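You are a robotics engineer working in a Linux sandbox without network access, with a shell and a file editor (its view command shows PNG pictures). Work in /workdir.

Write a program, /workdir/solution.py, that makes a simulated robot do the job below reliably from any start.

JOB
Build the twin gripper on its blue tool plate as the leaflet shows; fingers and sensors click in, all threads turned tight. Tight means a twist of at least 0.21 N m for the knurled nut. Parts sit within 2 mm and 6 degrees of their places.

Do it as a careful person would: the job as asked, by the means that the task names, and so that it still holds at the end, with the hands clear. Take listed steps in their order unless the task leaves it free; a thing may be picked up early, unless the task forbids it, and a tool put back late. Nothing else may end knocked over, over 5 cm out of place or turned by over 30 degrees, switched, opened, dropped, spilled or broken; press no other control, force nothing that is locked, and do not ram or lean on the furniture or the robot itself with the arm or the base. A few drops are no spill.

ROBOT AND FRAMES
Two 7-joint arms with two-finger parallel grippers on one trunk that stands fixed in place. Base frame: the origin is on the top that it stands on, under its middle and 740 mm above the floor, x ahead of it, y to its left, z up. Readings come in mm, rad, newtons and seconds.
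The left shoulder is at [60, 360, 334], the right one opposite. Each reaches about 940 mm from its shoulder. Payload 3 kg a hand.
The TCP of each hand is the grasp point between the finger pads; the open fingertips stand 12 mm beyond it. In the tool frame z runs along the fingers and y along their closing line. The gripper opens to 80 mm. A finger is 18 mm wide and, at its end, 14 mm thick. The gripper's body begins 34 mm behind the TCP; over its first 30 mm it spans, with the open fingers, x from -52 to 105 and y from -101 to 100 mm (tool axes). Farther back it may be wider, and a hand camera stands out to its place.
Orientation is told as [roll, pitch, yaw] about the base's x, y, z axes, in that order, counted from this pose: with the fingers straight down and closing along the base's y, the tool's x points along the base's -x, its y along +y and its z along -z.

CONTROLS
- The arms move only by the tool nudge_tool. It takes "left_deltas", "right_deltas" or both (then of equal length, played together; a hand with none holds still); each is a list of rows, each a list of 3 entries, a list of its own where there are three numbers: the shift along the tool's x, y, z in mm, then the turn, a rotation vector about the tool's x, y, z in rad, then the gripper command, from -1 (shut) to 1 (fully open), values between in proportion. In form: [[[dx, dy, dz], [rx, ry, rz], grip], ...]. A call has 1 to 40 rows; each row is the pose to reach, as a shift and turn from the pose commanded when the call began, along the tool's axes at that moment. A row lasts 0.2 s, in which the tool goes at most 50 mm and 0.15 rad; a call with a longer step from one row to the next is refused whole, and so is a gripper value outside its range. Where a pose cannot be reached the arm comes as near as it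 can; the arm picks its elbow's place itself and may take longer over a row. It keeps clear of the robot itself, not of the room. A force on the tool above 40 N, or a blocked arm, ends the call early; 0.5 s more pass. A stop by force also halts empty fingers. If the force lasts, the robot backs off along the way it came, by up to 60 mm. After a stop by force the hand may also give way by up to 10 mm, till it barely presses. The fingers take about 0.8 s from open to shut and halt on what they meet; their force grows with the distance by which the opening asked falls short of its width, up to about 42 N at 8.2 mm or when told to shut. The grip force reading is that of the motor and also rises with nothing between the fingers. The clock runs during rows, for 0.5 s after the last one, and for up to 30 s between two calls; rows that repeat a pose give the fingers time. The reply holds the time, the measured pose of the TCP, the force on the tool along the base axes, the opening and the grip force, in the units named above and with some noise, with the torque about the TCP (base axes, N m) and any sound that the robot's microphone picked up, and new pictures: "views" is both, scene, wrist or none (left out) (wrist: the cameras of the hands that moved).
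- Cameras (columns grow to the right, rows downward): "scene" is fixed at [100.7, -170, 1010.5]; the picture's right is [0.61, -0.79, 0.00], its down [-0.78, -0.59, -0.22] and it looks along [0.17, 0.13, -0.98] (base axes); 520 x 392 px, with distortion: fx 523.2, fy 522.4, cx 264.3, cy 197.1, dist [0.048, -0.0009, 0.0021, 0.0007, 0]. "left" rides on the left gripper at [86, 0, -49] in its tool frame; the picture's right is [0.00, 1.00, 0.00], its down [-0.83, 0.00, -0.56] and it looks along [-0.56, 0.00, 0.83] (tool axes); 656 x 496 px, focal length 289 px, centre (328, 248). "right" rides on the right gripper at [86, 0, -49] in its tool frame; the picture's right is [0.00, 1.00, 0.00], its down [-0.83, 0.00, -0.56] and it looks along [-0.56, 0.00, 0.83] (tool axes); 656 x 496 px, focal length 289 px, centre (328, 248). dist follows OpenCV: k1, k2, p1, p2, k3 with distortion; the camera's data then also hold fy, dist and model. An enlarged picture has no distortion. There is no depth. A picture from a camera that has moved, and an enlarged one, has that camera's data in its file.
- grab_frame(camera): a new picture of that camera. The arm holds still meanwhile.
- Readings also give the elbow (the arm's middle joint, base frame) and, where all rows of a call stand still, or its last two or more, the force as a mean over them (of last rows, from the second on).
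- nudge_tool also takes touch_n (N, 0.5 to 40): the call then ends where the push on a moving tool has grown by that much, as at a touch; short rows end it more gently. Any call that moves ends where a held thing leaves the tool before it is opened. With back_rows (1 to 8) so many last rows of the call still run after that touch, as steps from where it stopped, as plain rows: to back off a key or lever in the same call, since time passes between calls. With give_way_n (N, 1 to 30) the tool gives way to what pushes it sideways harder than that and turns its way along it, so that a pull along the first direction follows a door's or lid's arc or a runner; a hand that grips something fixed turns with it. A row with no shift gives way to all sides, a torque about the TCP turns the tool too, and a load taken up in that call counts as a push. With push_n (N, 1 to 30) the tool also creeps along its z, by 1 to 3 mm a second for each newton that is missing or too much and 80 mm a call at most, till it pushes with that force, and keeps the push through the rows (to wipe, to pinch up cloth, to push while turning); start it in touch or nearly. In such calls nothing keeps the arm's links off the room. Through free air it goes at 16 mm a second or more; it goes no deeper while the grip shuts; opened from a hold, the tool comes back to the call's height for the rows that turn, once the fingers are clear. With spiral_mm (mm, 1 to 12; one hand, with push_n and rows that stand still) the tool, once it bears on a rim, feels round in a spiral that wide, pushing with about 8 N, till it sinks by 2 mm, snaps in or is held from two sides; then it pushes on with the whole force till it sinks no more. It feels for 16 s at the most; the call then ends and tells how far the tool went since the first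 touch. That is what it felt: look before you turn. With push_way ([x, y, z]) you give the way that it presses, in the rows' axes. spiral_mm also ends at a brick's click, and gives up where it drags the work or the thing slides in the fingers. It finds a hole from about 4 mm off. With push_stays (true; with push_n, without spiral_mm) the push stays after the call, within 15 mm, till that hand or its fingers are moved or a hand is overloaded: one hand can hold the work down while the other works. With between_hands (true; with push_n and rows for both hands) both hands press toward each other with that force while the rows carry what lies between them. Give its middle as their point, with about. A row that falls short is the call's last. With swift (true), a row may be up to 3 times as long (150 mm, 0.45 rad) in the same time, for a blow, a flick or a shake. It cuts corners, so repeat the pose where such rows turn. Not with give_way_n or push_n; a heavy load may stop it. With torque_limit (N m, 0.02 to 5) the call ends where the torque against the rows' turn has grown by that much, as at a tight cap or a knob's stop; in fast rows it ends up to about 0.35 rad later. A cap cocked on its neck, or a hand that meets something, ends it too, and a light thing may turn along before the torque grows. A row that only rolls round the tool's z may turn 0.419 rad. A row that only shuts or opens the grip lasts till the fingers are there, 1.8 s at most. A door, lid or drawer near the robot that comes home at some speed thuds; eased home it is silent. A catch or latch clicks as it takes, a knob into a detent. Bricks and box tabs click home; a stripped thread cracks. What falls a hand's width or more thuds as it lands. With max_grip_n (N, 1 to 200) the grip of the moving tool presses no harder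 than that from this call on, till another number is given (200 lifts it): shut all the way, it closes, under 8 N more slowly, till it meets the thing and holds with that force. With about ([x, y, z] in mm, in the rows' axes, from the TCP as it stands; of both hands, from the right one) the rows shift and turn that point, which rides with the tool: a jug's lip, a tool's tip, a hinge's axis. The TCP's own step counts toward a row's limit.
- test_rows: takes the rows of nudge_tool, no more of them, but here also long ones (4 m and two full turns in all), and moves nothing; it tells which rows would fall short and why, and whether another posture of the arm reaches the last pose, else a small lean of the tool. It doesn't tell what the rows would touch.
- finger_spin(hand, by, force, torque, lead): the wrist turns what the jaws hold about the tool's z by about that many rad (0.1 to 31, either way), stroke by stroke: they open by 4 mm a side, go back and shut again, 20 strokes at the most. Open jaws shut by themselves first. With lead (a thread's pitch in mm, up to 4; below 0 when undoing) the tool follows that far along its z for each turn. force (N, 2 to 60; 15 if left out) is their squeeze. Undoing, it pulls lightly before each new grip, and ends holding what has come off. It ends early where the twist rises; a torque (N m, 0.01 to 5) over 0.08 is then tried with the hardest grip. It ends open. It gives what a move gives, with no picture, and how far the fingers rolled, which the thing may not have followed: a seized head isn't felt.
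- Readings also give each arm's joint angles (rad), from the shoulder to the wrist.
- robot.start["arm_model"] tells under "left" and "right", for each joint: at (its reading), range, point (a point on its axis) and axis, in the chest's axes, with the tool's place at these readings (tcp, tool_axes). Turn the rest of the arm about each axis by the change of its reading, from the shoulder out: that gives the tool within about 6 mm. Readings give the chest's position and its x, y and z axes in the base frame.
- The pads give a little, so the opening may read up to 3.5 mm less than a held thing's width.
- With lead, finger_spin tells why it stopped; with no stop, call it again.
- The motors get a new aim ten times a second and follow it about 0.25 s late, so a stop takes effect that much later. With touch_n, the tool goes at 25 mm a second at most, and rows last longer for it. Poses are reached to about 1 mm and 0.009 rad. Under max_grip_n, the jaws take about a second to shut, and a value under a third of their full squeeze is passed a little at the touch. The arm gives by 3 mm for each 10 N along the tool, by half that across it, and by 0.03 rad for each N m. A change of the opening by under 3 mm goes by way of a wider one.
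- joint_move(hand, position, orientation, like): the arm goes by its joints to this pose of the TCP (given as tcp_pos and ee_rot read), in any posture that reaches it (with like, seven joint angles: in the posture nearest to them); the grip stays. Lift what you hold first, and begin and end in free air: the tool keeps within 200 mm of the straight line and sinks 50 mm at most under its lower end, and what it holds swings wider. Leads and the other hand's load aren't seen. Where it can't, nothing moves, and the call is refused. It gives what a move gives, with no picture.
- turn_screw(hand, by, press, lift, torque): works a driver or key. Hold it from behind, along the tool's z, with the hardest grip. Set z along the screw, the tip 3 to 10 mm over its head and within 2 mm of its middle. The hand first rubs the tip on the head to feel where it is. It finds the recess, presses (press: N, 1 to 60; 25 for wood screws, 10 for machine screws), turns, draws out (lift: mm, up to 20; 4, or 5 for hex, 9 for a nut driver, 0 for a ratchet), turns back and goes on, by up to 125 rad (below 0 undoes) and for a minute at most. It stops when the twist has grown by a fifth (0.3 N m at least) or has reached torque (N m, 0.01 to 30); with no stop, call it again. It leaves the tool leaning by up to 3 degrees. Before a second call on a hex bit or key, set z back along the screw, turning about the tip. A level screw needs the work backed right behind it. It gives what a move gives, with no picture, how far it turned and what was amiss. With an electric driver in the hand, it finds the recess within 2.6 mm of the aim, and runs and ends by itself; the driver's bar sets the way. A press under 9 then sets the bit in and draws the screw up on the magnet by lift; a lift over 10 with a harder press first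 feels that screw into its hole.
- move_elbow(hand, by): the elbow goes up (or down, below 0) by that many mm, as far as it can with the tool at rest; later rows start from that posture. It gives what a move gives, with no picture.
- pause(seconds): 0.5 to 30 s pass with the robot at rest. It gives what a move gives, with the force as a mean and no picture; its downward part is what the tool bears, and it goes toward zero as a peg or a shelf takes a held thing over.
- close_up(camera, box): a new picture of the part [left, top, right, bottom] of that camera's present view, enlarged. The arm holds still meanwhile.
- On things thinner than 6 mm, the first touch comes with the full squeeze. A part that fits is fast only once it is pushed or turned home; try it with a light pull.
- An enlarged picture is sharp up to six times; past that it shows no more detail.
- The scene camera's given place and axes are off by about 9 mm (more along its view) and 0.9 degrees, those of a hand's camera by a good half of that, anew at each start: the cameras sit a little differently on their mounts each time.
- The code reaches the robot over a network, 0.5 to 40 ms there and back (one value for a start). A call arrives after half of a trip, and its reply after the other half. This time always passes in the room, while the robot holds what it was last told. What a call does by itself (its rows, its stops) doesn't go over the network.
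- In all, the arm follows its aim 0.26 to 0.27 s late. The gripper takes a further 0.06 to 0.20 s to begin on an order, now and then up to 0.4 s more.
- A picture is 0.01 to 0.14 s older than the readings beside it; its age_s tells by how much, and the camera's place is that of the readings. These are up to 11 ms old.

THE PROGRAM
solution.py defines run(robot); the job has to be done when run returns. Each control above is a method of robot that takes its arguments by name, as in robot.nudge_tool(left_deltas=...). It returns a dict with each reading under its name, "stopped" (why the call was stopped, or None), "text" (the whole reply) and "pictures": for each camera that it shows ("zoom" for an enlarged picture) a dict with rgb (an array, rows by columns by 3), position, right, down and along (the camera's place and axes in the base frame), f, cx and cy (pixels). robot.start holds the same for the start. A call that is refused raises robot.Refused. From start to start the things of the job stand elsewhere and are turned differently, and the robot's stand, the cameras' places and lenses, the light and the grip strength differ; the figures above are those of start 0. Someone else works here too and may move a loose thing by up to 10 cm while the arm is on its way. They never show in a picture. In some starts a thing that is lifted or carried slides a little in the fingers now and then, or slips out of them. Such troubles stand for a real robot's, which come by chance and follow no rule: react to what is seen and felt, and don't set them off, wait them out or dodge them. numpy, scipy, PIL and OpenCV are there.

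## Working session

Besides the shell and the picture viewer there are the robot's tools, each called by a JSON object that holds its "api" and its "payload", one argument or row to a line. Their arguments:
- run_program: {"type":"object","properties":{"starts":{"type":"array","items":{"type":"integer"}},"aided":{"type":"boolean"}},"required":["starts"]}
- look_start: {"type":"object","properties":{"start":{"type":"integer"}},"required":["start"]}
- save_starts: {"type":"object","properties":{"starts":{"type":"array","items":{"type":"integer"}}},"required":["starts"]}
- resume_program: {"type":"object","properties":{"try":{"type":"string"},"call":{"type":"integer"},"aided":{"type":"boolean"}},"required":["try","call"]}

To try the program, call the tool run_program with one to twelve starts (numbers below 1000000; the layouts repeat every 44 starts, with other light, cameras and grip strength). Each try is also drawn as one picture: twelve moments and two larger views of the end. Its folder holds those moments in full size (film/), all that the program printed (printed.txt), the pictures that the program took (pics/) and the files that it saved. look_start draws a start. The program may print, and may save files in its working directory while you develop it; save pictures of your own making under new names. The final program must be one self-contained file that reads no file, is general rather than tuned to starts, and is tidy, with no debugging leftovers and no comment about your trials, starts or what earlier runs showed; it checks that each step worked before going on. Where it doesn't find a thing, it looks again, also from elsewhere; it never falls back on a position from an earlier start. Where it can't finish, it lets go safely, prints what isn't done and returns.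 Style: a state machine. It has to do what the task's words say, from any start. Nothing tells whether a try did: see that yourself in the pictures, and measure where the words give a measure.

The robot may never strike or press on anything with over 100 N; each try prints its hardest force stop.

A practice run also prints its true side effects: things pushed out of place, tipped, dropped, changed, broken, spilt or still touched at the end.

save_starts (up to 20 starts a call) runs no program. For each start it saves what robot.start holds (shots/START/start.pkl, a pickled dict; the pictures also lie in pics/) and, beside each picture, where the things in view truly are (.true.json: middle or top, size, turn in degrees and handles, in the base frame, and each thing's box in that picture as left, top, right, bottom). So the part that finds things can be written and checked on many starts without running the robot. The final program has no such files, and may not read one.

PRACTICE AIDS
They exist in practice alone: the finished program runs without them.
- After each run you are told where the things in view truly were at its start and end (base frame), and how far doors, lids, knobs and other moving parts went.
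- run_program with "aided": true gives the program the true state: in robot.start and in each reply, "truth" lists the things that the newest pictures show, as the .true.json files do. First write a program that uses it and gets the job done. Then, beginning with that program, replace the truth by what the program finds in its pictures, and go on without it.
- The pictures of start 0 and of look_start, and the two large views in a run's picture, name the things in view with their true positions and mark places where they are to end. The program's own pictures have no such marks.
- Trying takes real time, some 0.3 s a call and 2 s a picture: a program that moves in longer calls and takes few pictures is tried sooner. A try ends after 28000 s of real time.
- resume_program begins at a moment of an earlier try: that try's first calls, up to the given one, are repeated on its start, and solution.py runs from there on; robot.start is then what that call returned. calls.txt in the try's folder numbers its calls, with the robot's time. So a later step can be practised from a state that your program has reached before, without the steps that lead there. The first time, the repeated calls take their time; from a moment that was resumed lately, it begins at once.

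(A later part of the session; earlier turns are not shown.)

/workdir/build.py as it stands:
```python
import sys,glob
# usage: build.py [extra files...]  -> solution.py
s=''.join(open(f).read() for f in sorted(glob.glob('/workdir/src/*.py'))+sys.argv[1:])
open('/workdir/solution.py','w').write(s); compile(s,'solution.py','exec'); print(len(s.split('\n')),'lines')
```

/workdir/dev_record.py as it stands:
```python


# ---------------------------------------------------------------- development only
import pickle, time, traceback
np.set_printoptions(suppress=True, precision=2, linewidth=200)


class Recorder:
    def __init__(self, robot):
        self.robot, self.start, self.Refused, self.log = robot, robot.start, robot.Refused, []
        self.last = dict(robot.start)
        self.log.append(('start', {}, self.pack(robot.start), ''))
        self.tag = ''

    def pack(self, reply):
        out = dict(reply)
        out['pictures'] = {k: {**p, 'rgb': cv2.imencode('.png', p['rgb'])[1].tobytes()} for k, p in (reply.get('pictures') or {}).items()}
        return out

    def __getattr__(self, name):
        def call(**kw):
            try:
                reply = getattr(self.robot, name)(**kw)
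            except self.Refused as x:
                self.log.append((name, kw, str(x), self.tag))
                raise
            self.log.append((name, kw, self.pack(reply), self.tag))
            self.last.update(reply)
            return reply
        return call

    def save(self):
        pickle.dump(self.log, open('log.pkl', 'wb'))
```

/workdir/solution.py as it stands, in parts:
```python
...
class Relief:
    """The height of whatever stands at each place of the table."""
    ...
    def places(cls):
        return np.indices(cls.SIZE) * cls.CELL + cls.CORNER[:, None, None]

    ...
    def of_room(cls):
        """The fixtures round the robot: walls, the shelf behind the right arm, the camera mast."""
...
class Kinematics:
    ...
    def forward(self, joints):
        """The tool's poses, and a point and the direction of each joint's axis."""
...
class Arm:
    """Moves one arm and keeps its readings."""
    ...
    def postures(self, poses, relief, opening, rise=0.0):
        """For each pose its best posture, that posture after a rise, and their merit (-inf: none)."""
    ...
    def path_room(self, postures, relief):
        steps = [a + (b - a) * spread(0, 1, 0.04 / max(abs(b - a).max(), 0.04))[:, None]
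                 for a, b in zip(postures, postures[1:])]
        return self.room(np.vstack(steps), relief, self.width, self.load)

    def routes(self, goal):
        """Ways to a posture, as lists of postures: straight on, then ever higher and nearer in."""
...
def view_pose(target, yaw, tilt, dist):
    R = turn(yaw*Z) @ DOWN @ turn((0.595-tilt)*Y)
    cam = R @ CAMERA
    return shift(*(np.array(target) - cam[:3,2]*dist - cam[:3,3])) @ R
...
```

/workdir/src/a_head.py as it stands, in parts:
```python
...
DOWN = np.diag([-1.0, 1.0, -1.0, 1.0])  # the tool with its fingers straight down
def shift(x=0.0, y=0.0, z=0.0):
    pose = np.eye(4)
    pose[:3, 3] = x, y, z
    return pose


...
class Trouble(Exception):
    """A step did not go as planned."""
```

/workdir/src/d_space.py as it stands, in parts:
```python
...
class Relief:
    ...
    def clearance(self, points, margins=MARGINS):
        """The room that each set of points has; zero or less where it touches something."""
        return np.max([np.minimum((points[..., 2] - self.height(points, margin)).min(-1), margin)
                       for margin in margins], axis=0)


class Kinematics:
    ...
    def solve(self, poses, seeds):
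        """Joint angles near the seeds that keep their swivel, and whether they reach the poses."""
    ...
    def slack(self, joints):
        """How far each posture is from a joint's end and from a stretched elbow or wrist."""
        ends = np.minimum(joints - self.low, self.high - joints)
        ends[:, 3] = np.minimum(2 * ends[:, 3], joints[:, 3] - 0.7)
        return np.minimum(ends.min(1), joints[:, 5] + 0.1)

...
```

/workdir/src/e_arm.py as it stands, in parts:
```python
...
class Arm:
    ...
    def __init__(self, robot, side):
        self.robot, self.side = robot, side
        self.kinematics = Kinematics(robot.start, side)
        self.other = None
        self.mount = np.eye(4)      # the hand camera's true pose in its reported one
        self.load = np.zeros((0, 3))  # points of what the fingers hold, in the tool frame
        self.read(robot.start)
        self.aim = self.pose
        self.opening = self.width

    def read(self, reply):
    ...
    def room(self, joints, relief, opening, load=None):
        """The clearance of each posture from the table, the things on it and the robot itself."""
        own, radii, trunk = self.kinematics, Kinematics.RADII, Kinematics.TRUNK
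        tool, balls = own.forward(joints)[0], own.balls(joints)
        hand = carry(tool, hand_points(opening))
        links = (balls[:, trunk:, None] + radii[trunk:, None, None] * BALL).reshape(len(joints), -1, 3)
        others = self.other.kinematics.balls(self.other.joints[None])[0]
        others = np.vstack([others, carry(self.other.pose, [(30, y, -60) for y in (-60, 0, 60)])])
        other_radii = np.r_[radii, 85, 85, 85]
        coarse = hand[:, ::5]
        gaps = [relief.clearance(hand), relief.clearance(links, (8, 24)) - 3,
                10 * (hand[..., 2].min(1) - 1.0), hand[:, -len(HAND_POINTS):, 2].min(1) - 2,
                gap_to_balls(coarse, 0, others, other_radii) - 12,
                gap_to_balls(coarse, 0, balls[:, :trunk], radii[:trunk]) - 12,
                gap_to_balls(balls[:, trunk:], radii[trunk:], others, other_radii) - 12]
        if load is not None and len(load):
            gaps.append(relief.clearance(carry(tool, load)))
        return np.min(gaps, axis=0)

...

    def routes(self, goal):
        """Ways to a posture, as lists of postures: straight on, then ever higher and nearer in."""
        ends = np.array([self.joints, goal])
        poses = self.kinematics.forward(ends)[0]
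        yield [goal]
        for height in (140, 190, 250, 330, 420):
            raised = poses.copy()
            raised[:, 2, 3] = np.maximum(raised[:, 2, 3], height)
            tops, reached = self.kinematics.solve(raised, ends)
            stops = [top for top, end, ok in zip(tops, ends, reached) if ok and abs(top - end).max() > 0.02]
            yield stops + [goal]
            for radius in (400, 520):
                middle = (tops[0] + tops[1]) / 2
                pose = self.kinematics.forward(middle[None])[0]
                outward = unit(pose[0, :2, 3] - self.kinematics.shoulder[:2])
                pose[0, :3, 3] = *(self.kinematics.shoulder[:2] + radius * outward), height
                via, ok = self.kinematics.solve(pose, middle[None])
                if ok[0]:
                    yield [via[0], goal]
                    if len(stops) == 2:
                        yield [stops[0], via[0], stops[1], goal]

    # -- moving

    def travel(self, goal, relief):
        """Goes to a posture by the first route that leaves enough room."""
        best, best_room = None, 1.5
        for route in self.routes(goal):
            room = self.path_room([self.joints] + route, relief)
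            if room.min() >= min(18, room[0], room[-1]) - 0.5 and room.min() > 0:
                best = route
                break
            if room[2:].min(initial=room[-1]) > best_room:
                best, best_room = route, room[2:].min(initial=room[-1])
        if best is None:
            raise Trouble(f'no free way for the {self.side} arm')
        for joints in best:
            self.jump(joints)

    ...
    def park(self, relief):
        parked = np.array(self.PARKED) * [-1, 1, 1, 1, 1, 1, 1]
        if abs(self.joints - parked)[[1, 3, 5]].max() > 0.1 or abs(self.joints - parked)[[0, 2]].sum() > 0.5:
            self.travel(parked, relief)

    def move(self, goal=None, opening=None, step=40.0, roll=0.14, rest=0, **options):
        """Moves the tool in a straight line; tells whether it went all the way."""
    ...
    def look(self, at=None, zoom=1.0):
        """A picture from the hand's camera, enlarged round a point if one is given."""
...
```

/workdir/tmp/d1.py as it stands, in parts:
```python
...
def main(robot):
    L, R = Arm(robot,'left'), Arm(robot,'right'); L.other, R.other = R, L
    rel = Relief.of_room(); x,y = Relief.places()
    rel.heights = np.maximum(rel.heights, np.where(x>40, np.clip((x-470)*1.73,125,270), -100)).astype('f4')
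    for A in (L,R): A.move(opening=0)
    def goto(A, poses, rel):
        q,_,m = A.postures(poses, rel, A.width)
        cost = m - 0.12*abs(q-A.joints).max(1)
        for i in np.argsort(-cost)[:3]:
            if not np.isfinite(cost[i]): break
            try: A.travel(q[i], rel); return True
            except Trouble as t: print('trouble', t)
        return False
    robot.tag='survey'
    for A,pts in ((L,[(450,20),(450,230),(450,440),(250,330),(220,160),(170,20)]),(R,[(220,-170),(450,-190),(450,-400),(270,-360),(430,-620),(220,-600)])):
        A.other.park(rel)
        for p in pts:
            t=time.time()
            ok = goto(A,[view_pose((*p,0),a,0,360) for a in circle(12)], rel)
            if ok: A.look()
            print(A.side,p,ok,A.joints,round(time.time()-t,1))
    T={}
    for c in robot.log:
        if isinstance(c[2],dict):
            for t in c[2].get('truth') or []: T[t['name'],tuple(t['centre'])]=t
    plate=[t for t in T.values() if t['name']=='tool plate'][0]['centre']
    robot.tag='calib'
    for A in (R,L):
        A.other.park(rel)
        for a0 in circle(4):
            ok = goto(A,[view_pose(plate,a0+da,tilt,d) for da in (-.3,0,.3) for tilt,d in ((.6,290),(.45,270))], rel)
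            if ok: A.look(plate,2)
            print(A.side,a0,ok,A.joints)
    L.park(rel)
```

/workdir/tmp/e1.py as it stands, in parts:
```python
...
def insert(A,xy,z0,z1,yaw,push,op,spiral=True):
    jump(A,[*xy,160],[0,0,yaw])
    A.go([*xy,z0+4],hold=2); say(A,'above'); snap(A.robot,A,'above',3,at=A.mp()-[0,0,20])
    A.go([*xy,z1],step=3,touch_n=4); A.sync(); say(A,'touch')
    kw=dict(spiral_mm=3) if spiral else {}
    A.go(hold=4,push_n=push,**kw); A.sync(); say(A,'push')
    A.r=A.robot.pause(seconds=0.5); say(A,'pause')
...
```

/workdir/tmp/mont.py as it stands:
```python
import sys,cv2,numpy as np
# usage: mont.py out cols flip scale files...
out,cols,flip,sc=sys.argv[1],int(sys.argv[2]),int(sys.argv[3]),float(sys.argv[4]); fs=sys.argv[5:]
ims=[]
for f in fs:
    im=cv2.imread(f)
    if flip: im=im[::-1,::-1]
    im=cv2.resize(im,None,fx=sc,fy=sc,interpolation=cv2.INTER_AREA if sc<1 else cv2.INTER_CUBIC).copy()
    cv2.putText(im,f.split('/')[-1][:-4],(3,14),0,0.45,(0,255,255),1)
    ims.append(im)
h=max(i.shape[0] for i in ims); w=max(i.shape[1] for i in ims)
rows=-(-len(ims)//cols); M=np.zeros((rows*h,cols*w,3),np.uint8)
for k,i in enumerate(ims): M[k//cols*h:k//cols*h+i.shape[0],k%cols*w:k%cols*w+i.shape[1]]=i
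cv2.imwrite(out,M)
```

```bash
cd /workdir; ls runs; cat runs/01[345]*/printed.txt; ls -la --time-style=full-iso runs/01[345]*/log.pkl
```

```text
002_start1
005_start0
006_start0
007_start0
008_start0
009_start0
010_start0
011_start0
012_start0
013_start0
013_start19
013_start30
left (450, 20) True [0.43 0.2  0.04 1.97 0.5  1.35 0.8 ] 3.6
left (450, 230) True [ 0.22  0.04 -0.12  2.16  0.34  1.45  0.49] 3.4
left (450, 440) True [-0.27  0.11 -0.03  2.06  0.13  1.56  0.19] 3.0
left (250, 330) True [ 0.08 -0.51  0.01  2.71  0.05  1.53  0.07] 3.4
left (220, 160) True [ 0.55 -0.42  0.02  2.64  0.31  1.44  0.44] 2.6
left (170, 20) True [ 0.93 -0.24 -0.01  2.49  0.48  1.3   0.69] 2.7
right (220, -170) True [-0.09 -0.52  0.61  2.64  0.49  1.56  0.21] 3.4
right (450, -190) True [0.1  0.06 0.08 2.14 0.37 1.43 0.56] 2.9
right (450, -400) True [-0.11  0.07 -0.12  2.11  0.18  1.53  0.24] 2.7
right (270, -360) True [-0.21 -0.49 -0.02  2.69  0.16  1.51  0.25] 3.3
right (430, -620) True [-0.82  0.12 -0.02  2.06  0.39  1.44  0.58] 3.6
right (220, -600) True [-1.15 -0.25 -0.03  2.48  0.21  1.47  0.31] 4.1
right 0.0 True [ 0.26 -0.34  0.61  2.74  0.36  0.84  0.27]
right 1.5707963267948966 True [ 0.24 -0.34  0.57  2.75  0.15  0.81 -0.61]
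right 3.141592653589793 True [ 0.73 -0.21  0.01  2.72 -0.22  0.57 -1.92]
right 4.71238898038469 True [ 1.33 -0.07 -0.46  2.51 -0.04  0.7  -3.5 ]
left 0.0 True [1.02 0.07 0.02 2.34 0.13 0.84 0.66]
left 1.5707963267948966 True [ 0.43  0.19  0.59  2.3  -0.13  0.55 -3.29]
left 3.141592653589793 True [ 0.89  0.24  0.04  2.1  -0.01  0.8  -2.51]
left 4.71238898038469 True [ 0.92 -0.04 -0.02  2.49  0.    0.69 -0.98]
Traceback (most recent call last):
  File "solution.py", line 488, in run
    try: main(robot)
         ~~~~^^^^^^^
  File "solution.py", line 506, in main
    A.other.park(rel)
    ~~~~~~~~~~~~^^^^^
  File "solution.py", line 402, in park
    self.travel(parked, relief)
    ~~~~~~~~~~~^^^^^^^^^^^^^^^^
  File "solution.py", line 383, in travel
    raise Trouble(f'no free way for the {self.side} arm')
<run_path>.Trouble: no free way for the right arm
left (450, 20) True [0.41 0.2  0.07 1.97 0.49 1.34 0.8 ] 3.8
left (450, 230) True [ 0.2   0.04 -0.1   2.16  0.34  1.45  0.49] 2.9
left (450, 440) True [-0.23  0.11 -0.07  2.06  0.13  1.56  0.18] 2.6
left (250, 330) True [ 0.09 -0.51 -0.    2.71  0.05  1.53  0.07] 3.3
left (220, 160) True [ 0.56 -0.42  0.02  2.65  0.31  1.44  0.44] 2.7
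left (170, 20) True [ 0.93 -0.24 -0.01  2.5   0.48  1.3   0.7 ] 2.4
right (220, -170) True [-0.09 -0.53  0.61  2.64  0.49  1.56  0.21] 3.8
right (450, -190) True [0.07 0.06 0.11 2.14 0.37 1.43 0.56] 2.7
right (450, -400) True [-0.14  0.07 -0.09  2.11  0.17  1.53  0.24] 3.2
right (270, -360) True [-0.21 -0.49 -0.01  2.69  0.16  1.51  0.25] 3.0
right (430, -620) True [-0.72  0.12 -0.12  2.06  0.4   1.44  0.58] 3.6
right (220, -600) True [-1.14 -0.25 -0.04  2.48  0.21  1.47  0.31] 4.3
trouble no free way for the right arm
trouble no free way for the right arm
trouble no free way for the right arm
right 0.0 False [-1.14 -0.25 -0.04  2.48  0.21  1.47  0.31]
trouble no free way for the right arm
trouble no free way for the right arm
trouble no free way for the right arm
right 1.5707963267948966 False [-1.14 -0.25 -0.04  2.48  0.21  1.47  0.31]
right 3.141592653589793 True [ 0.94 -0.26  0.01  2.72  0.01  0.68 -2.2 ]
right 4.71238898038469 True [ 1.65 -0.33 -0.58  2.82 -0.33  0.47 -3.05]
left 0.0 True [ 1.81 -0.18 -0.57  2.63  0.02  0.75  0.93]
left 1.5707963267948966 True [ 1.22  0.06  0.01  2.35 -0.01  0.73 -3.19]
left 3.141592653589793 True [ 1.13 -0.01 -0.05  2.44  0.01  0.71 -2.36]
left 4.71238898038469 True [ 1.06 -0.33  0.02  2.79  0.01  0.67 -0.8 ]
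-rw-r--r-- 1 agent agent 8806089 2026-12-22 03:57:07.540864898 +0000 runs/013_start0/log.pkl
-rw-r--r-- 1 agent agent 1074691 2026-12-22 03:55:36.717508019 +0000 runs/013_start19/log.pkl
-rw-r--r-- 1 agent agent 7878450 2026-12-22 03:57:17.748864440 +0000 runs/013_start30/log.pkl
```

```bash
cd /workdir
cat > tmp/t1.py <<'EOF'
import sys,pickle; sys.path.insert(0,'/workdir')
from solution import *
for s in range(44):
    st=pickle.load(open(f'/workdir/shots/{s}/start.pkl','rb'))
    print(s,*[np.array(st[a+'_tcp_pos']).round() for a in ('left','right')],*[np.array(st[a+'_ee_rot']).round(1) for a in ('left','right')],np.array(st['right_joint angles']).round(1)[:3],st['chest position'][2]) if s<8 or s in (13,19,21,30,38,40,43) else 0
EOF
python tmp/t1.py; python tmp/mont.py tmp/a.png 4 0 0.6 $(ls runs/013_start0/pics/*.png | grep -v '/000_' | head -16)
```

```text
0 [480.  72. 237.] [ 479. -471.  304.] [0. 0. 0.] [0. 0. 0.] [-0.3 -0.3  0. ] 333.9
1 [612. -18. 285.] [ 452. -496.  320.] [0. 0. 0.] [0. 0. 0.] [-0.3 -0.4  0. ] 334.1
2 [661. 195. 296.] [ 509. -233.  299.] [0. 0. 0.] [0. 0. 0.] [ 0.2 -0.2  0.1] 334.1
3 [633. -78. 241.] [ 394. -535.  244.] [0. 0. 0.] [0. 0. 0.] [-0.5 -0.4  0. ] 333.9
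4 [554. -83. 290.] [ 352. -484.  276.] [0. 0. 0.] [0. 0. 0.] [ 0.  -0.7 -0.4] 334.0
5 [557. 110. 280.] [ 455. -333.  262.] [0. 0. 0.] [0. 0. 0.] [-0.  -0.4  0.1] 334.0
6 [484. -33. 332.] [ 510. -437.  255.] [0. 0. 0.] [0. 0. 0.] [-0.2 -0.2  0. ] 334.0
7 [570.  94. 310.] [ 443. -356.  341.] [0. 0. 0.] [-0.  0.  0.] [ 0.  -0.5  0. ] 333.8
13 [558. -48. 340.] [ 358. -460.  330.] [0. 0. 0.] [0. 0. 0.] [-0.3 -0.8 -0. ] 334.1
19 [571. -21. 292.] [  69. -780.  314.] [0. 0. 0.] [0. 0. 0.] [-1.5 -0.4 -0. ] 334.0
21 [484. -34. 323.] [ 463. -519.  346.] [0. 0. 0.] [0. 0. 0.] [-0.4 -0.4  0. ] 334.2
30 [544.  18. 268.] [ 451. -432.  257.] [0. 0. 0.] [0. 0. 0.] [-0.2 -0.4  0. ] 334.2
38 [541. 202. 340.] [ 544. -275.  276.] [0. 0. 0.] [0. 0. 0.] [ 0.1 -0.1  0.1] 334.1
40 [610. -14. 334.] [ 395. -485.  287.] [0. 0. 0.] [0. 0. 0.] [-0.4 -0.5  0. ] 333.9
43 [557. -60. 332.] [ 365. -436.  285.] [0. 0. 0.] [0. 0. 0.] [ 0.1 -0.7 -0.3] 333.8
```

View /workdir/tmp/a.png

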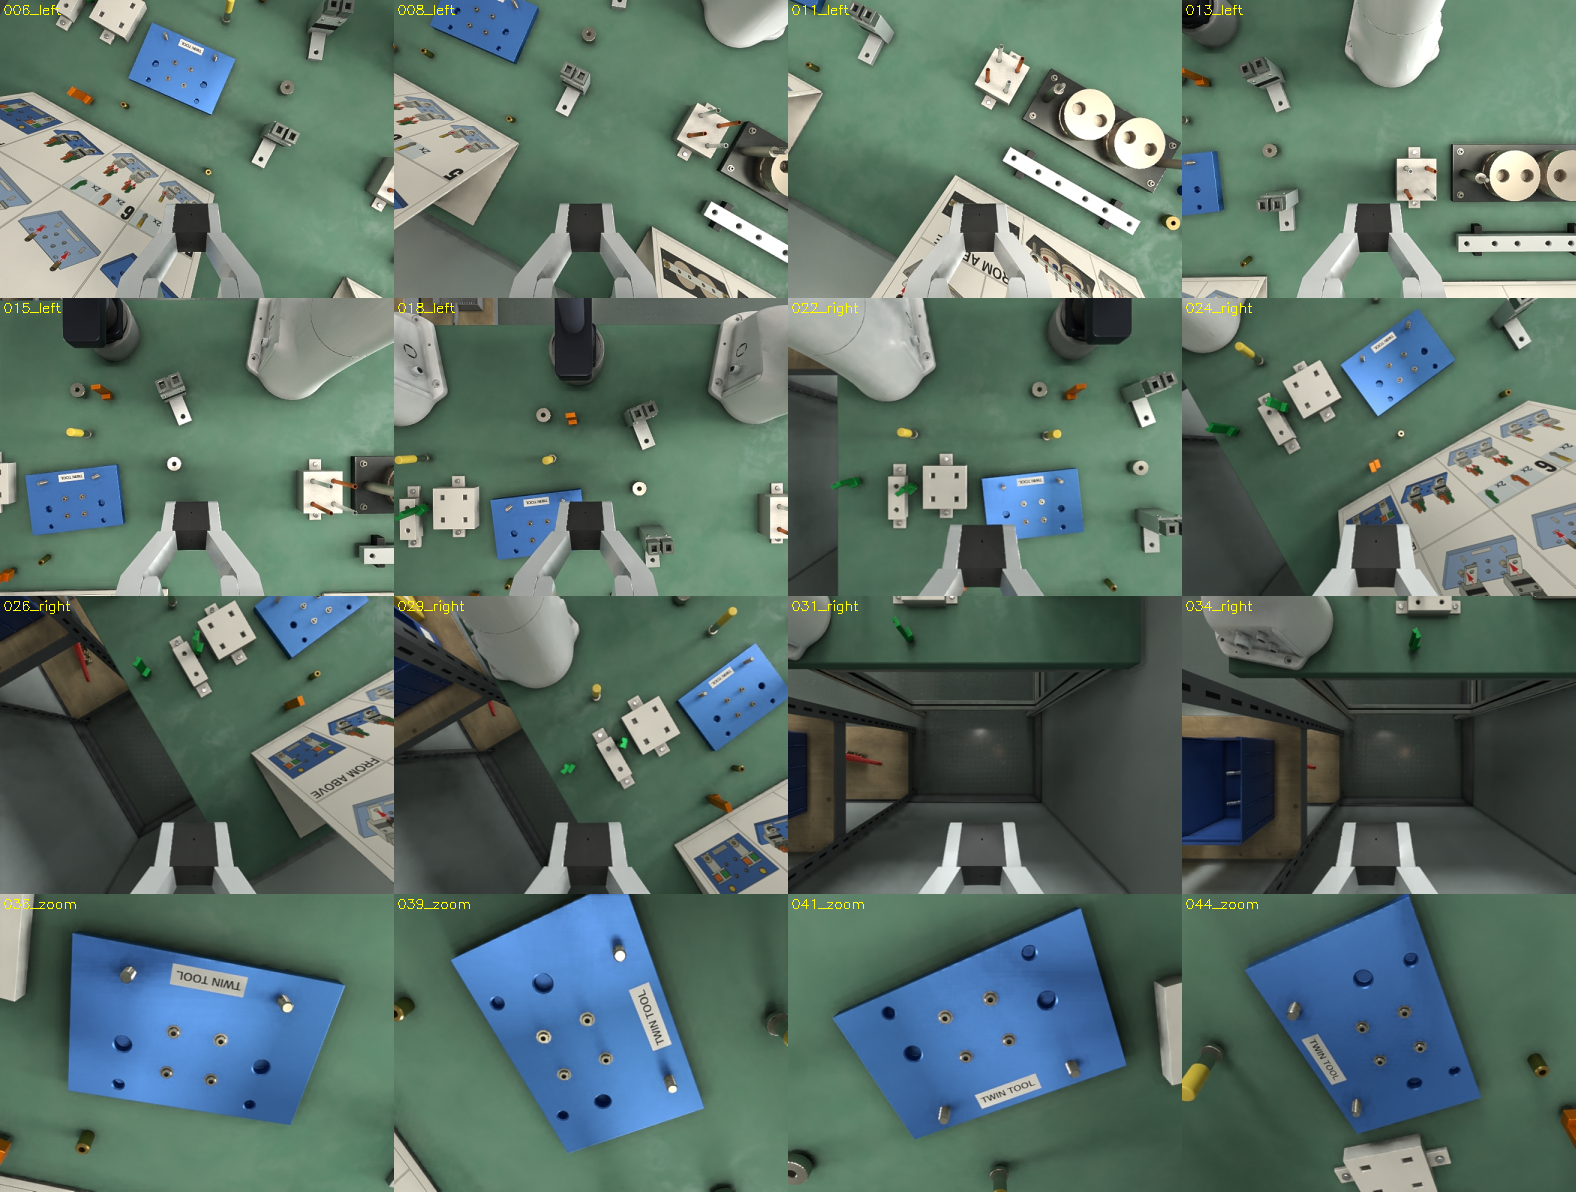

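```bash
cd /workdir && cat > tmp/t1.py <<'EOF'
import sys,pickle; sys.path.insert(0,'/workdir')
from solution import *
class Fake:
    Refused=Exception
    def __init__(s): s.start=pickle.load(open('/workdir/shots/30/start.pkl','rb'))
f=Fake(); L,R=Arm(f,'left'),Arm(f,'right'); L.other,R.other=R,L
rel = Relief.of_room(); x,y = Relief.places()
rel.heights = np.maximum(rel.heights, np.where(x>40, np.clip((x-470)*1.73,125,270), -100)).astype('f4')
A=R;A.other.joints=np.array(A.PARKED)*[-1,1,1,1,1,1,1]; A.other.pose=A.other.kinematics.forward(A.other.joints[None])[0][0]
A.joints=np.array([-1.14,-0.25,-0.04,2.48,0.21,1.47,0.31]); A.width=0
q,_,m=A.postures([view_pose([211,-41,14],da,tilt,d) for da in (-.3,0,.3) for tilt,d in ((.6,290),(.45,270))],rel,0)
print(q,m)
for r in list(A.routes(q[np.argmax(m)]))[:8]:
    print(np.array(r)); print(A.path_room([A.joints]+r,rel)[::4].round())
EOF
python tmp/t1.py
```

```text
[[ 1.89 -0.45 -0.6   2.84 -0.39  0.73  1.93]
 [ 1.73 -0.43 -0.6   2.85 -0.15  0.67  1.59]
 [ 1.86 -0.55 -0.6   2.9  -0.45  0.76  1.67]
 [ 1.72 -0.45 -0.6   2.86 -0.17  0.73  1.31]
 [ 1.81 -0.64 -0.6   2.96 -0.5   0.8   1.37]
 [ 1.71 -0.47 -0.6   2.86 -0.21  0.78  1.03]] [0.12 0.85 0.29 0.39 0.53 0.39]
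[[ 1.73 -0.43 -0.6   2.85 -0.15  0.67  1.59]]
[   21.    21.    21.    21.    21.     5.     5.     5.     5. -1350. -1351.     5. -1418. -1419. -1420. -1466. -1422.     5.    21.]
[[ 1.73 -0.43 -0.6   2.85 -0.15  0.67  1.59]]
[   21.    21.    21.    21.    21.     5.     5.     5.     5. -1350. -1351.     5. -1418. -1419. -1420. -1466. -1422.     5.    21.]
[[ 0.32  0.05 -0.32  2.53  0.2   0.84  0.81]
 [ 1.73 -0.43 -0.6   2.85 -0.15  0.67  1.59]]
[ 21.  21.  21.   5.  21.  21.  21.  14.   4. -10.   2.  13.  21.  21.  21.  21.   5.   5.  21.]
[[ 0.31  0.35 -0.32  2.11  0.29  0.99  0.76]
 [ 1.73 -0.43 -0.6   2.85 -0.15  0.67  1.59]]
[   21.    21.     5.    21.    21.    21.   -26.   -81.   -97. -1778. -1746.   -92.   -49.    14.    21.    21.    21.     5.     5.]
[[ 1.73 -0.43 -0.6   2.85 -0.15  0.67  1.59]]
[   21.    21.    21.    21.    21.     5.     5.     5.     5. -1350. -1351.     5. -1418. -1419. -1420. -1466. -1422.     5.    21.]
[[ 0.31 -0.07 -0.32  2.51  0.13  0.97  0.87]
 [ 1.73 -0.43 -0.6   2.85 -0.15  0.67  1.59]]
[   21.    21.    21.    21.     5.    21.    21.    21.    21.    14.    14.    21.    21.    21.    21.     5. -1414.     5.    21.]
[[ 0.31  0.26 -0.32  2.09  0.23  1.09  0.81]
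 [ 1.73 -0.43 -0.6   2.85 -0.15  0.67  1.59]]
[   21.    21.    21.     5.    21.    21.     4.   -44.   -55. -1729. -1700.   -53.   -14.    21.    21.    21.    21.     5.    21.]
[[ 1.75 -0.59 -0.6   2.79 -0.23  0.87  1.68]
 [ 1.73 -0.43 -0.6   2.85 -0.15  0.67  1.59]]
[   21.    21.    21.    21.    21.     5.     5. -1350.     5. -1355. -1399. -1427. -1474. -1476. -1479. -1518. -1520. -1442.     5.     5.    21.]
```

```bash
cd /workdir && python - <<'EOF'
import re
s=open('src/e_arm.py').read()
a=s.index("    def routes(self, goal):"); b=s.index("    # -- moving")
s=s[:a]+'''    def routes(self, goal):
        """Ways to a posture, as lists of postures: straight on, ever higher, then by detours."""
        ends = np.array([self.joints, goal])
        poses = self.kinematics.forward(ends)[0]
        yield [goal]
        raised = [[], []]
        for height in (140, 190, 250, 330):
            poses[:, 2, 3] = np.maximum(poses[:, 2, 3], height)
            tops, reached = self.kinematics.solve(poses, ends)
            for i in np.flatnonzero(reached & (abs(tops - ends).max(1) > 0.03)):
                raised[i] = [tops[i]]
                yield raised[0] + raised[1] + [goal]
        shares = self.dice.uniform(0.25, 0.75, (90, 1))
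        vias = ends[0] + shares * (ends[1] - ends[0])
        vias[:, :4] += self.dice.normal(0, (0.2, 0.25, 0.4, 0.25), (90, 4))
        vias[:, 5] = np.pi - vias[:, 1] - vias[:, 3]
        heights = self.kinematics.forward(vias)[0][:, 2, 3]
        vias = vias[(self.kinematics.slack(vias) > 0.15) & (heights > 170) & (heights < 480)]
        for via in sorted(vias, key=lambda via: np.linalg.norm(via - ends, axis=1).sum())[:24]:
            yield [via, goal]
            if raised[0] or raised[1]:
                yield raised[0] + [via] + raised[1] + [goal]

'''+s[b:]
s=s.replace("        self.other = None\n","        self.other = None\n        self.dice = np.random.default_rng(0)\n")
s=s.replace("relief.clearance(links, (8, 24)) - 3","relief.clearance(links)")
a=s.index("        best, best_room = None, 1.5"); b=s.index("        for joints in best:")
s=s[:a]+'''        best, best_room = None, 0.0
        for route in self.routes(goal):
            room = self.path_room([self.joints] + route, relief)
            steps = np.arange(len(room))
            wanted = np.minimum(np.minimum(room[0] + 2 * steps, room[-1] + 2 * steps[::-1]), 14)
            share = np.min(np.where(room >= wanted - 0.5, 1, room / np.maximum(wanted, 1)))
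            if share > best_room:
                best, best_room = route, share
            if best_room >= 1:
                break
        if best is None:
            raise Trouble(f'no free way for the {self.side} arm')
'''+s[b:]
open('src/e_arm.py','w').write(s)
s=open('tmp/d1.py').read()
s=s.replace("    for A in (L,R): A.move(opening=0)\n","    for A in (L,R): A.move(shift(430,np.clip(A.pose[1,3],-620,620),max(A.pose[2,3],340))@DOWN,opening=0)\n")
s=s.replace("(450,440),(250,330),","(250,330),").replace("(430,-620),(220,-600)])):","]+([(430,-620),(220,-600)] if robot.start['right_tcp_pos'][1]<-700 else []))):")
s=s.replace("print(A.side,p,ok,A.joints,round(time.time()-t,1))","ok or print(A.side,p,ok)").replace("print(A.side,a0,ok,A.joints)","ok or print(A.side,a0,ok)")
s=s.replace("    L.park(rel)\n","    L.park(rel); robot.tag='park'; L.look()\n")
open('tmp/d1.py','w').write(s)
EOF
python build.py dev_record.py tmp/d1.py
```

```text
529 lines
```

{"api": "run_program", "payload": {
  "starts": [19,21,38,12,4,40,47,13,16,46],
  "aided": true
}}

```text
start 19: the program ran to its end; ended at 48 s after 38 calls; force stops 0; side effects: none; picture: runs/014_start19/film.png
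truly, at the start (base frame, mm): tool plate middle [363.0, -502.0, 14.0], turned 87.0 degrees; centring bush middle [229.0, -322.0, 10.0], turned 100.0 degrees; gripper body middle [450.0, -81.0, 29.0], turned 121.0 degrees; centring bush middle [378.0, -202.0, 10.0], turned 99.0 degrees; gripper body middle [398.0, -284.0, 29.0], turned 21.0 degrees; knurled nut middle [431.0, -368.0, 8.0], turned -43.0 degrees; vee finger middle [100.0, -680.0, 27.0], turned 58.0 degrees; flat finger middle [173.0, -485.0, 27.0], turned 21.0 degrees; sleeve sensor middle [455.0, -528.0, 29.0], turned 3.0 degrees; knurled nut middle [319.0, -249.0, 8.0], turned 170.0 degrees; vee finger middle [206.0, -529.0, 27.0], turned -78.0 degrees; flat finger middle [266.0, -318.0, 27.0], turned 103.0 degrees; sleeve sensor middle [254.0, -448.0, 29.0], turned 140.0 degrees; leaflet middle [624.0, 230.0, 133.0], turned -90.0 degrees; copper sleeve middle [337.0, -15.0, 39.0], turned 90.0 degrees; aluminium sleeve middle [337.0, 25.0, 39.0], turned 90.0 degrees
truly, at the end (base frame, mm): tool plate middle [363.0, -502.0, 14.0], turned 87.0 degrees; centring bush middle [229.0, -322.0, 10.0], turned 100.0 degrees; gripper body middle [450.0, -81.0, 29.0], turned 121.0 degrees; centring bush middle [378.0, -202.0, 10.0], turned 99.0 degrees; gripper body middle [398.0, -284.0, 29.0], turned 21.0 degrees; knurled nut middle [431.0, -368.0, 8.0], turned -43.0 degrees; flat finger middle [173.0, -485.0, 27.0], turned 21.0 degrees; sleeve sensor middle [455.0, -528.0, 29.0], turned 3.0 degrees; knurled nut middle [319.0, -249.0, 8.0], turned 170.0 degrees; vee finger middle [206.0, -529.0, 27.0], turned -78.0 degrees; flat finger middle [266.0, -318.0, 27.0], turned 103.0 degrees; sleeve sensor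 middle [254.0, -448.0, 29.0], turned 140.0 degrees
left 0.0 False
left 1.5707963267948966 False
left 3.141592653589793 False
left 4.71238898038469 False

start 21: the program ran to its end; ended at 67 s after 43 calls; force stops 0; side effects: none; picture: runs/014_start21/film.png
truly, at the start (base frame, mm): tool plate middle [252.0, -93.0, 14.0], turned -90.0 degrees; centring bush middle [344.0, -104.0, 10.0], turned -173.0 degrees; gripper body middle [122.0, -185.0, 29.0], turned -10.0 degrees; centring bush middle [403.0, -118.0, 10.0], turned 117.0 degrees; gripper body middle [384.0, 190.0, 29.0], turned 94.0 degrees; knurled nut middle [428.0, -57.0, 8.0], turned 93.0 degrees; vee finger middle [405.0, -394.0, 27.0], turned 107.0 degrees; flat finger middle [140.0, -98.0, 27.0], turned 10.0 degrees; sleeve sensor middle [143.0, -222.0, 8.0], turned -33.0 degrees; knurled nut middle [231.0, -238.0, 8.0], turned -109.0 degrees; vee finger middle [187.0, -233.0, 8.0], turned 155.0 degrees; flat finger middle [273.0, -434.0, 27.0], turned 83.0 degrees; sleeve sensor middle [402.0, -189.0, 29.0], turned 86.0 degrees; leaflet middle [574.0, -110.0, 133.0], turned -90.0 degrees
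truly, at the end (base frame, mm): tool plate middle [252.0, -93.0, 14.0], turned -90.0 degrees; centring bush middle [344.0, -104.0, 10.0], turned -173.0 degrees; gripper body middle [122.0, -185.0, 29.0], turned -10.0 degrees; centring bush middle [403.0, -118.0, 10.0], turned 117.0 degrees; gripper body middle [384.0, 190.0, 29.0], turned 94.0 degrees; knurled nut middle [428.0, -57.0, 8.0], turned 93.0 degrees; vee finger middle [405.0, -394.0, 27.0], turned 107.0 degrees; flat finger middle [140.0, -98.0, 27.0], turned 10.0 degrees; sleeve sensor middle [143.0, -222.0, 8.0], turned -33.0 degrees; knurled nut middle [231.0, -238.0, 8.0], turned -109.0 degrees; vee finger middle [187.0, -233.0, 8.0], turned 155.0 degrees; flat finger middle [273.0, -434.0, 27.0], turned 83.0 degrees; sleeve sensor middle [402.0, -189.0, 29.0], turned 86.0 degrees; guide bridge middle [390.0, 580.0, 19.0], turned -90.0 degrees; leaflet middle [573.0, 580.0, 133.0], turned -90.0 degrees
trouble no free way for the right arm

start 38: the program ran to its end; ended at 72 s after 44 calls; force stops 0; side effects: none; picture: runs/014_start38/film.png
truly, at the start (base frame, mm): tool plate middle [239.0, -34.0, 14.0], turned 14.0 degrees; centring bush middle [322.0, -145.0, 10.0], turned -82.0 degrees; gripper body middle [379.0, -207.0, 29.0], turned 109.0 degrees; centring bush middle [222.0, 157.0, 10.0], turned 93.0 degrees; gripper body middle [373.0, 170.0, 29.0], turned -161.0 degrees; knurled nut middle [421.0, -12.0, 8.0], turned 112.0 degrees; vee finger middle [444.0, -103.0, 27.0], turned -49.0 degrees; flat finger middle [374.0, -329.0, 27.0], turned -114.0 degrees; sleeve sensor middle [203.0, -386.0, 29.0], turned -173.0 degrees; knurled nut middle [114.0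, 208.0, 8.0], turned 121.0 degrees; vee finger middle [77.0, -201.0, 8.0], turned -172.0 degrees; flat finger middle [124.0, -210.0, 27.0], turned 73.0 degrees; sleeve sensor middle [269.0, -151.0, 29.0], turned -40.0 degrees; leaflet middle [574.0, -60.0, 133.0], turned -90.0 degrees; copper sleeve middle [287.0, 385.0, 39.0], turned 90.0 degrees
truly, at the end (base frame, mm): tool plate middle [239.0, -34.0, 14.0], turned 14.0 degrees; centring bush middle [322.0, -145.0, 10.0], turned -82.0 degrees; gripper body middle [379.0, -207.0, 29.0], turned 109.0 degrees; centring bush middle [222.0, 157.0, 10.0], turned 93.0 degrees; gripper body middle [373.0, 170.0, 29.0], turned -161.0 degrees; knurled nut middle [421.0, -12.0, 8.0], turned 112.0 degrees; vee finger middle [444.0, -103.0, 27.0], turned -49.0 degrees; flat finger middle [374.0, -329.0, 27.0], turned -114.0 degrees; knurled nut middle [114.0, 208.0, 8.0], turned 121.0 degrees; vee finger middle [77.0, -201.0, 8.0], turned -172.0 degrees; flat finger middle [124.0, -210.0, 27.0], turned 73.0 degrees; sleeve sensor middle [269.0, -151.0, 29.0], turned -40.0 degrees; guide bridge middle [390.0, 630.0, 19.0], turned -90.0 degrees; leaflet middle [573.0, 630.0, 133.0], turned -90.0 degrees
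trouble no free way for the right arm
trouble no free way for the right arm

start 12: the program ran to its end; ended at 59 s after 41 calls; force stops 0; side effects: none; picture: runs/014_start12/film.png
truly, at the start (base frame, mm): tool plate middle [347.0, -25.0, 14.0], turned 103.0 degrees; centring bush middle [156.0, -66.0, 10.0], turned -153.0 degrees; gripper body middle [404.0, 175.0, 29.0], turned 53.0 degrees; centring bush middle [192.0, -210.0, 10.0], turned -24.0 degrees; gripper body middle [200.0, 85.0, 29.0], turned 35.0 degrees; knurled nut middle [172.0, 199.0, 8.0], turned -131.0 degrees; vee finger middle [335.0, -158.0, 27.0], turned -57.0 degrees; flat finger middle [404.0, -407.0, 27.0], turned 2.0 degrees; sleeve sensor middle [342.0, -243.0, 36.0], turned 26.0 degrees; knurled nut middle [220.0, 2.0, 8.0], turned -125.0 degrees; vee finger middle [392.0, -203.0, 27.0], turned -63.0 degrees; flat finger middle [137.0, -233.0, 27.0], turned -68.0 degrees; sleeve sensor middle [405.0, -367.0, 29.0], turned -85.0 degrees; leaflet middle [598.0, 40.0, 133.0], turned -94.0 degrees
truly, at the end (base frame, mm): tool plate middle [347.0, -25.0, 14.0], turned 103.0 degrees; centring bush middle [156.0, -66.0, 10.0], turned -153.0 degrees; gripper body middle [404.0, 175.0, 29.0], turned 53.0 degrees; centring bush middle [192.0, -210.0, 10.0], turned -24.0 degrees; gripper body middle [200.0, 85.0, 29.0], turned 35.0 degrees; knurled nut middle [172.0, 199.0, 8.0], turned -131.0 degrees; vee finger middle [335.0, -158.0, 27.0], turned -57.0 degrees; flat finger middle [404.0, -407.0, 27.0], turned 2.0 degrees; sleeve sensor middle [342.0, -243.0, 36.0], turned 26.0 degrees; knurled nut middle [220.0, 2.0, 8.0], turned -125.0 degrees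; vee finger middle [392.0, -203.0, 27.0], turned -63.0 degrees; flat finger middle [137.0, -233.0, 27.0], turned -68.0 degrees; sleeve sensor middle [405.0, -367.0, 29.0], turned -85.0 degrees; guide bridge middle [440.0, 630.0, 19.0], turned -90.0 degrees

start 4: the program ran to its end; ended at 60 s after 39 calls; force stops 0; side effects: none; picture: runs/014_start4/film.png
truly, at the start (base frame, mm): tool plate middle [265.0, -222.0, 14.0], turned -115.0 degrees; centring bush middle [422.0, -189.0, 10.0], turned 149.0 degrees; gripper body middle [259.0, -65.0, 29.0], turned 89.0 degrees; centring bush middle [478.0, -252.0, 10.0], turned 27.0 degrees; gripper body middle [111.0, -23.0, 29.0], turned 132.0 degrees; knurled nut middle [416.0, -451.0, 8.0], turned 38.0 degrees; vee finger middle [272.0, -356.0, 27.0], turned -97.0 degrees; sleeve sensor middle [458.0, -580.0, 29.0], turned -180.0 degrees; knurled nut middle [465.0, -8.0, 8.0], turned -3.0 degrees; vee finger middle [270.0, -535.0, 34.0], turned 13.0 degrees; flat finger middle [417.0, -282.0, 27.0], turned -124.0 degrees; sleeve sensor middle [210.0, -544.0, 29.0], turned -155.0 degrees; leaflet middle [612.0, -349.0, 133.0], turned -88.0 degrees; copper sleeve middle [337.0, 185.0, 39.0], turned 90.0 degrees
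truly, at the end (base frame, mm): tool plate middle [265.0, -222.0, 14.0], turned -115.0 degrees; centring bush middle [422.0, -189.0, 10.0], turned 149.0 degrees; gripper body middle [259.0, -65.0, 29.0], turned 89.0 degrees; centring bush middle [478.0, -252.0, 10.0], turned 27.0 degrees; gripper body middle [111.0, -23.0, 29.0], turned 132.0 degrees; knurled nut middle [416.0, -451.0, 8.0], turned 38.0 degrees; vee finger middle [272.0, -356.0, 27.0], turned -97.0 degrees; sleeve sensor middle [458.0, -580.0, 29.0], turned -180.0 degrees; knurled nut middle [465.0, -8.0, 8.0], turned -3.0 degrees; vee finger middle [270.0, -535.0, 34.0], turned 13.0 degrees; flat finger middle [417.0, -282.0, 27.0], turned -124.0 degrees; sleeve sensor middle [210.0, -544.0, 29.0], turned -155.0 degrees
right 0.0 False
right 1.5707963267948966 False
right 4.71238898038469 False

start 40: the program ran to its end; ended at 65 s after 39 calls; force stops 0; side effects: none; picture: runs/014_start40/film.png
truly, at the start (base frame, mm): tool plate middle [313.0, -234.0, 14.0], turned -74.0 degrees; centring bush middle [319.0, -25.0, 10.0], turned 102.0 degrees; gripper body middle [458.0, -194.0, 29.0], turned 136.0 degrees; centring bush middle [280.0, 97.0, 10.0], turned -47.0 degrees; gripper body middle [135.0, 14.0, 29.0], turned -112.0 degrees; knurled nut middle [435.0, -396.0, 8.0], turned 18.0 degrees; vee finger middle [246.0, -105.0, 27.0], turned -57.0 degrees; flat finger middle [351.0, -366.0, 27.0], turned -177.0 degrees; sleeve sensor middle [426.0, -629.0, 29.0], turned 170.0 degrees; knurled nut middle [94.0, -189.0, 8.0], turned 97.0 degrees; vee finger middle [205.0, -462.0, 27.0], turned 160.0 degrees; flat finger middle [227.0, -371.0, 27.0], turned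 -47.0 degrees; sleeve sensor middle [161.0, -126.0, 29.0], turned -48.0 degrees; leaflet middle [624.0, -260.0, 133.0], turned -90.0 degrees; copper sleeve middle [337.0, 185.0, 39.0], turned 90.0 degrees
truly, at the end (base frame, mm): tool plate middle [313.0, -234.0, 14.0], turned -74.0 degrees; centring bush middle [319.0, -25.0, 10.0], turned 102.0 degrees; gripper body middle [458.0, -194.0, 29.0], turned 136.0 degrees; centring bush middle [280.0, 97.0, 10.0], turned -47.0 degrees; gripper body middle [135.0, 14.0, 29.0], turned -112.0 degrees; knurled nut middle [435.0, -396.0, 8.0], turned 18.0 degrees; vee finger middle [246.0, -105.0, 27.0], turned -57.0 degrees; flat finger middle [351.0, -366.0, 27.0], turned -177.0 degrees; sleeve sensor middle [426.0, -629.0, 29.0], turned 170.0 degrees; knurled nut middle [94.0, -189.0, 8.0], turned 97.0 degrees; flat finger middle [227.0, -371.0, 27.0], turned -47.0 degrees; sleeve sensor middle [161.0, -126.0, 29.0], turned -48.0 degrees
right 0.0 False
right 1.5707963267948966 False

start 47: the program ran to its end; ended at 40 s after 30 calls; force stops 0; side effects: none; picture: runs/014_start47/film.png
truly, at the start (base frame, mm): tool plate middle [202.0, -199.0, 14.0], turned 100.0 degrees; centring bush middle [460.0, 44.0, 10.0], turned -72.0 degrees; gripper body middle [214.0, -17.0, 29.0], turned 150.0 degrees; centring bush middle [434.0, -24.0, 10.0], turned -1.0 degrees; gripper body middle [378.0, -91.0, 29.0], turned 133.0 degrees; knurled nut middle [220.0, 197.0, 8.0], turned 48.0 degrees; vee finger middle [467.0, -431.0, 27.0], turned 174.0 degrees; flat finger middle [349.0, -384.0, 8.0], turned 3.0 degrees; sleeve sensor middle [392.0, -205.0, 29.0], turned 27.0 degrees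; knurled nut middle [289.0, -35.0, 8.0], turned 67.0 degrees; vee finger middle [470.0, -510.0, 27.0], turned -95.0 degrees; flat finger middle [457.0, -224.0, 27.0], turned 88.0 degrees; sleeve sensor middle [398.0, -317.0, 29.0], turned 30.0 degrees; leaflet middle [624.0, -160.0, 133.0], turned -90.0 degrees
truly, at the end (base frame, mm): tool plate middle [202.0, -199.0, 14.0], turned 100.0 degrees; centring bush middle [460.0, 44.0, 10.0], turned -72.0 degrees; gripper body middle [214.0, -17.0, 29.0], turned 150.0 degrees; centring bush middle [434.0, -24.0, 10.0], turned -1.0 degrees; gripper body middle [378.0, -91.0, 29.0], turned 133.0 degrees; knurled nut middle [220.0, 197.0, 8.0], turned 48.0 degrees; vee finger middle [467.0, -431.0, 27.0], turned 174.0 degrees; flat finger middle [349.0, -384.0, 8.0], turned 3.0 degrees; sleeve sensor middle [392.0, -205.0, 29.0], turned 27.0 degrees; knurled nut middle [289.0, -35.0, 8.0], turned 67.0 degrees; vee finger middle [470.0, -510.0, 27.0], turned -95.0 degrees; flat finger middle [457.0, -224.0, 27.0], turned 88.0 degrees; sleeve sensor middle [398.0, -317.0, 29.0], turned 30.0 degrees; guide bridge middle [440.0, 530.0, 19.0], turned -90.0 degrees
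right 0.0 False
right 1.5707963267948966 False
right 3.141592653589793 False
right 4.71238898038469 False
left 0.0 False
left 1.5707963267948966 False

start 13: the program ran to its end; ended at 42 s after 30 calls; force stops 0; side effects: none; picture: runs/014_start13/film.png
truly, at the start (base frame, mm): tool plate middle [138.0, -182.0, 14.0], turned -148.0 degrees; centring bush middle [138.0, 141.0, 10.0], turned 172.0 degrees; gripper body middle [175.0, 76.0, 29.0], turned -105.0 degrees; centring bush middle [357.0, -60.0, 10.0], turned -173.0 degrees; gripper body middle [470.0, 95.0, 29.0], turned 179.0 degrees; knurled nut middle [181.0, -36.0, 8.0], turned 159.0 degrees; vee finger middle [419.0, -442.0, 27.0], turned -161.0 degrees; flat finger middle [314.0, -522.0, 27.0], turned -124.0 degrees; sleeve sensor middle [451.0, -317.0, 29.0], turned -71.0 degrees; knurled nut middle [430.0, 5.0, 8.0], turned 120.0 degrees; vee finger middle [315.0, -91.0, 27.0], turned 137.0 degrees; flat finger middle [241.0, -490.0, 27.0], turned -112.0 degrees; sleeve sensor middle [386.0, -244.0, 29.0], turned -156.0 degrees; leaflet middle [617.0, -167.0, 133.0], turned -90.0 degrees
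truly, at the end (base frame, mm): tool plate middle [138.0, -182.0, 14.0], turned -148.0 degrees; centring bush middle [138.0, 141.0, 10.0], turned 172.0 degrees; gripper body middle [175.0, 76.0, 29.0], turned -105.0 degrees; centring bush middle [357.0, -60.0, 10.0], turned -173.0 degrees; gripper body middle [470.0, 95.0, 29.0], turned 179.0 degrees; knurled nut middle [181.0, -36.0, 8.0], turned 159.0 degrees; vee finger middle [419.0, -442.0, 27.0], turned -161.0 degrees; flat finger middle [314.0, -522.0, 27.0], turned -124.0 degrees; sleeve sensor middle [451.0, -317.0, 29.0], turned -71.0 degrees; knurled nut middle [430.0, 5.0, 8.0], turned 120.0 degrees; vee finger middle [315.0, -91.0, 27.0], turned 137.0 degrees; flat finger middle [241.0, -490.0, 27.0], turned -112.0 degrees; sleeve sensor middle [386.0, -244.0, 29.0], turned -156.0 degrees; guide bridge middle [440.0, 530.0, 19.0], turned -90.0 degrees
right 0.0 False
right 1.5707963267948966 False
right 3.141592653589793 False
right 4.71238898038469 False
left 0.0 False
left 1.5707963267948966 False

start 16: the program ran to its end; ended at 63 s after 41 calls; force stops 0; side effects: none; picture: runs/014_start16/film.png
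truly, at the start (base frame, mm): tool plate middle [302.0, -119.0, 14.0], turned 167.0 degrees; centring bush middle [442.0, 13.0, 10.0], turned 150.0 degrees; gripper body middle [342.0, 155.0, 29.0], turned -110.0 degrees; centring bush middle [399.0, 51.0, 10.0], turned -88.0 degrees; gripper body middle [303.0, 22.0, 29.0], turned 25.0 degrees; knurled nut middle [404.0, 260.0, 8.0], turned -95.0 degrees; vee finger middle [234.0, 44.0, 27.0], turned 20.0 degrees; flat finger middle [500.0, -383.0, 27.0], turned 65.0 degrees; sleeve sensor middle [219.0, -328.0, 8.0], turned 101.0 degrees; knurled nut middle [457.0, 136.0, 8.0], turned 103.0 degrees; vee finger middle [237.0, 90.0, 27.0], turned -133.0 degrees; flat finger middle [429.0, -200.0, 27.0], turned 94.0 degrees; sleeve sensor middle [152.0, -182.0, 29.0], turned -55.0 degrees; leaflet middle [607.0, -28.0, 133.0], turned -93.0 degrees
truly, at the end (base frame, mm): tool plate middle [302.0, -119.0, 14.0], turned 167.0 degrees; centring bush middle [442.0, 13.0, 10.0], turned 150.0 degrees; gripper body middle [342.0, 155.0, 29.0], turned -110.0 degrees; centring bush middle [399.0, 51.0, 10.0], turned -88.0 degrees; gripper body middle [303.0, 22.0, 29.0], turned 25.0 degrees; knurled nut middle [404.0, 260.0, 8.0], turned -95.0 degrees; vee finger middle [234.0, 44.0, 27.0], turned 20.0 degrees; flat finger middle [500.0, -383.0, 27.0], turned 65.0 degrees; sleeve sensor middle [219.0, -328.0, 8.0], turned 101.0 degrees; knurled nut middle [457.0, 136.0, 8.0], turned 103.0 degrees; vee finger middle [237.0, 90.0, 27.0], turned -133.0 degrees; flat finger middle [429.0, -200.0, 27.0], turned 94.0 degrees; sleeve sensor middle [152.0, -182.0, 29.0], turned -55.0 degrees; guide bridge middle [440.0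, 630.0, 19.0], turned -90.0 degrees

start 46: the program ran to its end; ended at 66 s after 42 calls; force stops 0; side effects: none; picture: runs/014_start46/film.png
truly, at the start (base frame, mm): tool plate middle [381.0, -72.0, 14.0], turned 2.0 degrees; centring bush middle [223.0, 182.0, 10.0], turned -92.0 degrees; gripper body middle [409.0, 109.0, 29.0], turned -72.0 degrees; centring bush middle [198.0, -142.0, 10.0], turned -149.0 degrees; gripper body middle [141.0, 131.0, 29.0], turned -15.0 degrees; knurled nut middle [104.0, -19.0, 8.0], turned -110.0 degrees; vee finger middle [150.0, 21.0, 27.0], turned -41.0 degrees; flat finger middle [246.0, -414.0, 27.0], turned 3.0 degrees; sleeve sensor middle [320.0, -385.0, 29.0], turned -121.0 degrees; knurled nut middle [310.0, 144.0, 8.0], turned -108.0 degrees; vee finger middle [243.0, -70.0, 27.0], turned 155.0 degrees; flat finger middle [350.0, -182.0, 27.0], turned -67.0 degrees; sleeve sensor middle [193.0, -57.0, 29.0], turned -59.0 degrees; leaflet middle [596.0, -32.0, 133.0], turned -89.0 degrees
truly, at the end (base frame, mm): tool plate middle [381.0, -72.0, 14.0], turned 2.0 degrees; centring bush middle [223.0, 182.0, 10.0], turned -92.0 degrees; gripper body middle [409.0, 109.0, 29.0], turned -72.0 degrees; centring bush middle [198.0, -142.0, 10.0], turned -149.0 degrees; gripper body middle [141.0, 131.0, 29.0], turned -15.0 degrees; knurled nut middle [104.0, -19.0, 8.0], turned -110.0 degrees; vee finger middle [150.0, 21.0, 27.0], turned -41.0 degrees; flat finger middle [246.0, -414.0, 27.0], turned 3.0 degrees; sleeve sensor middle [320.0, -385.0, 29.0], turned -121.0 degrees; knurled nut middle [310.0, 144.0, 8.0], turned -108.0 degrees; vee finger middle [243.0, -70.0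, 27.0], turned 155.0 degrees; flat finger middle [350.0, -182.0, 27.0], turned -67.0 degrees; sleeve sensor middle [193.0, -57.0, 29.0], turned -59.0 degrees; guide bridge middle [440.0, 630.0, 19.0], turned -90.0 degrees
```

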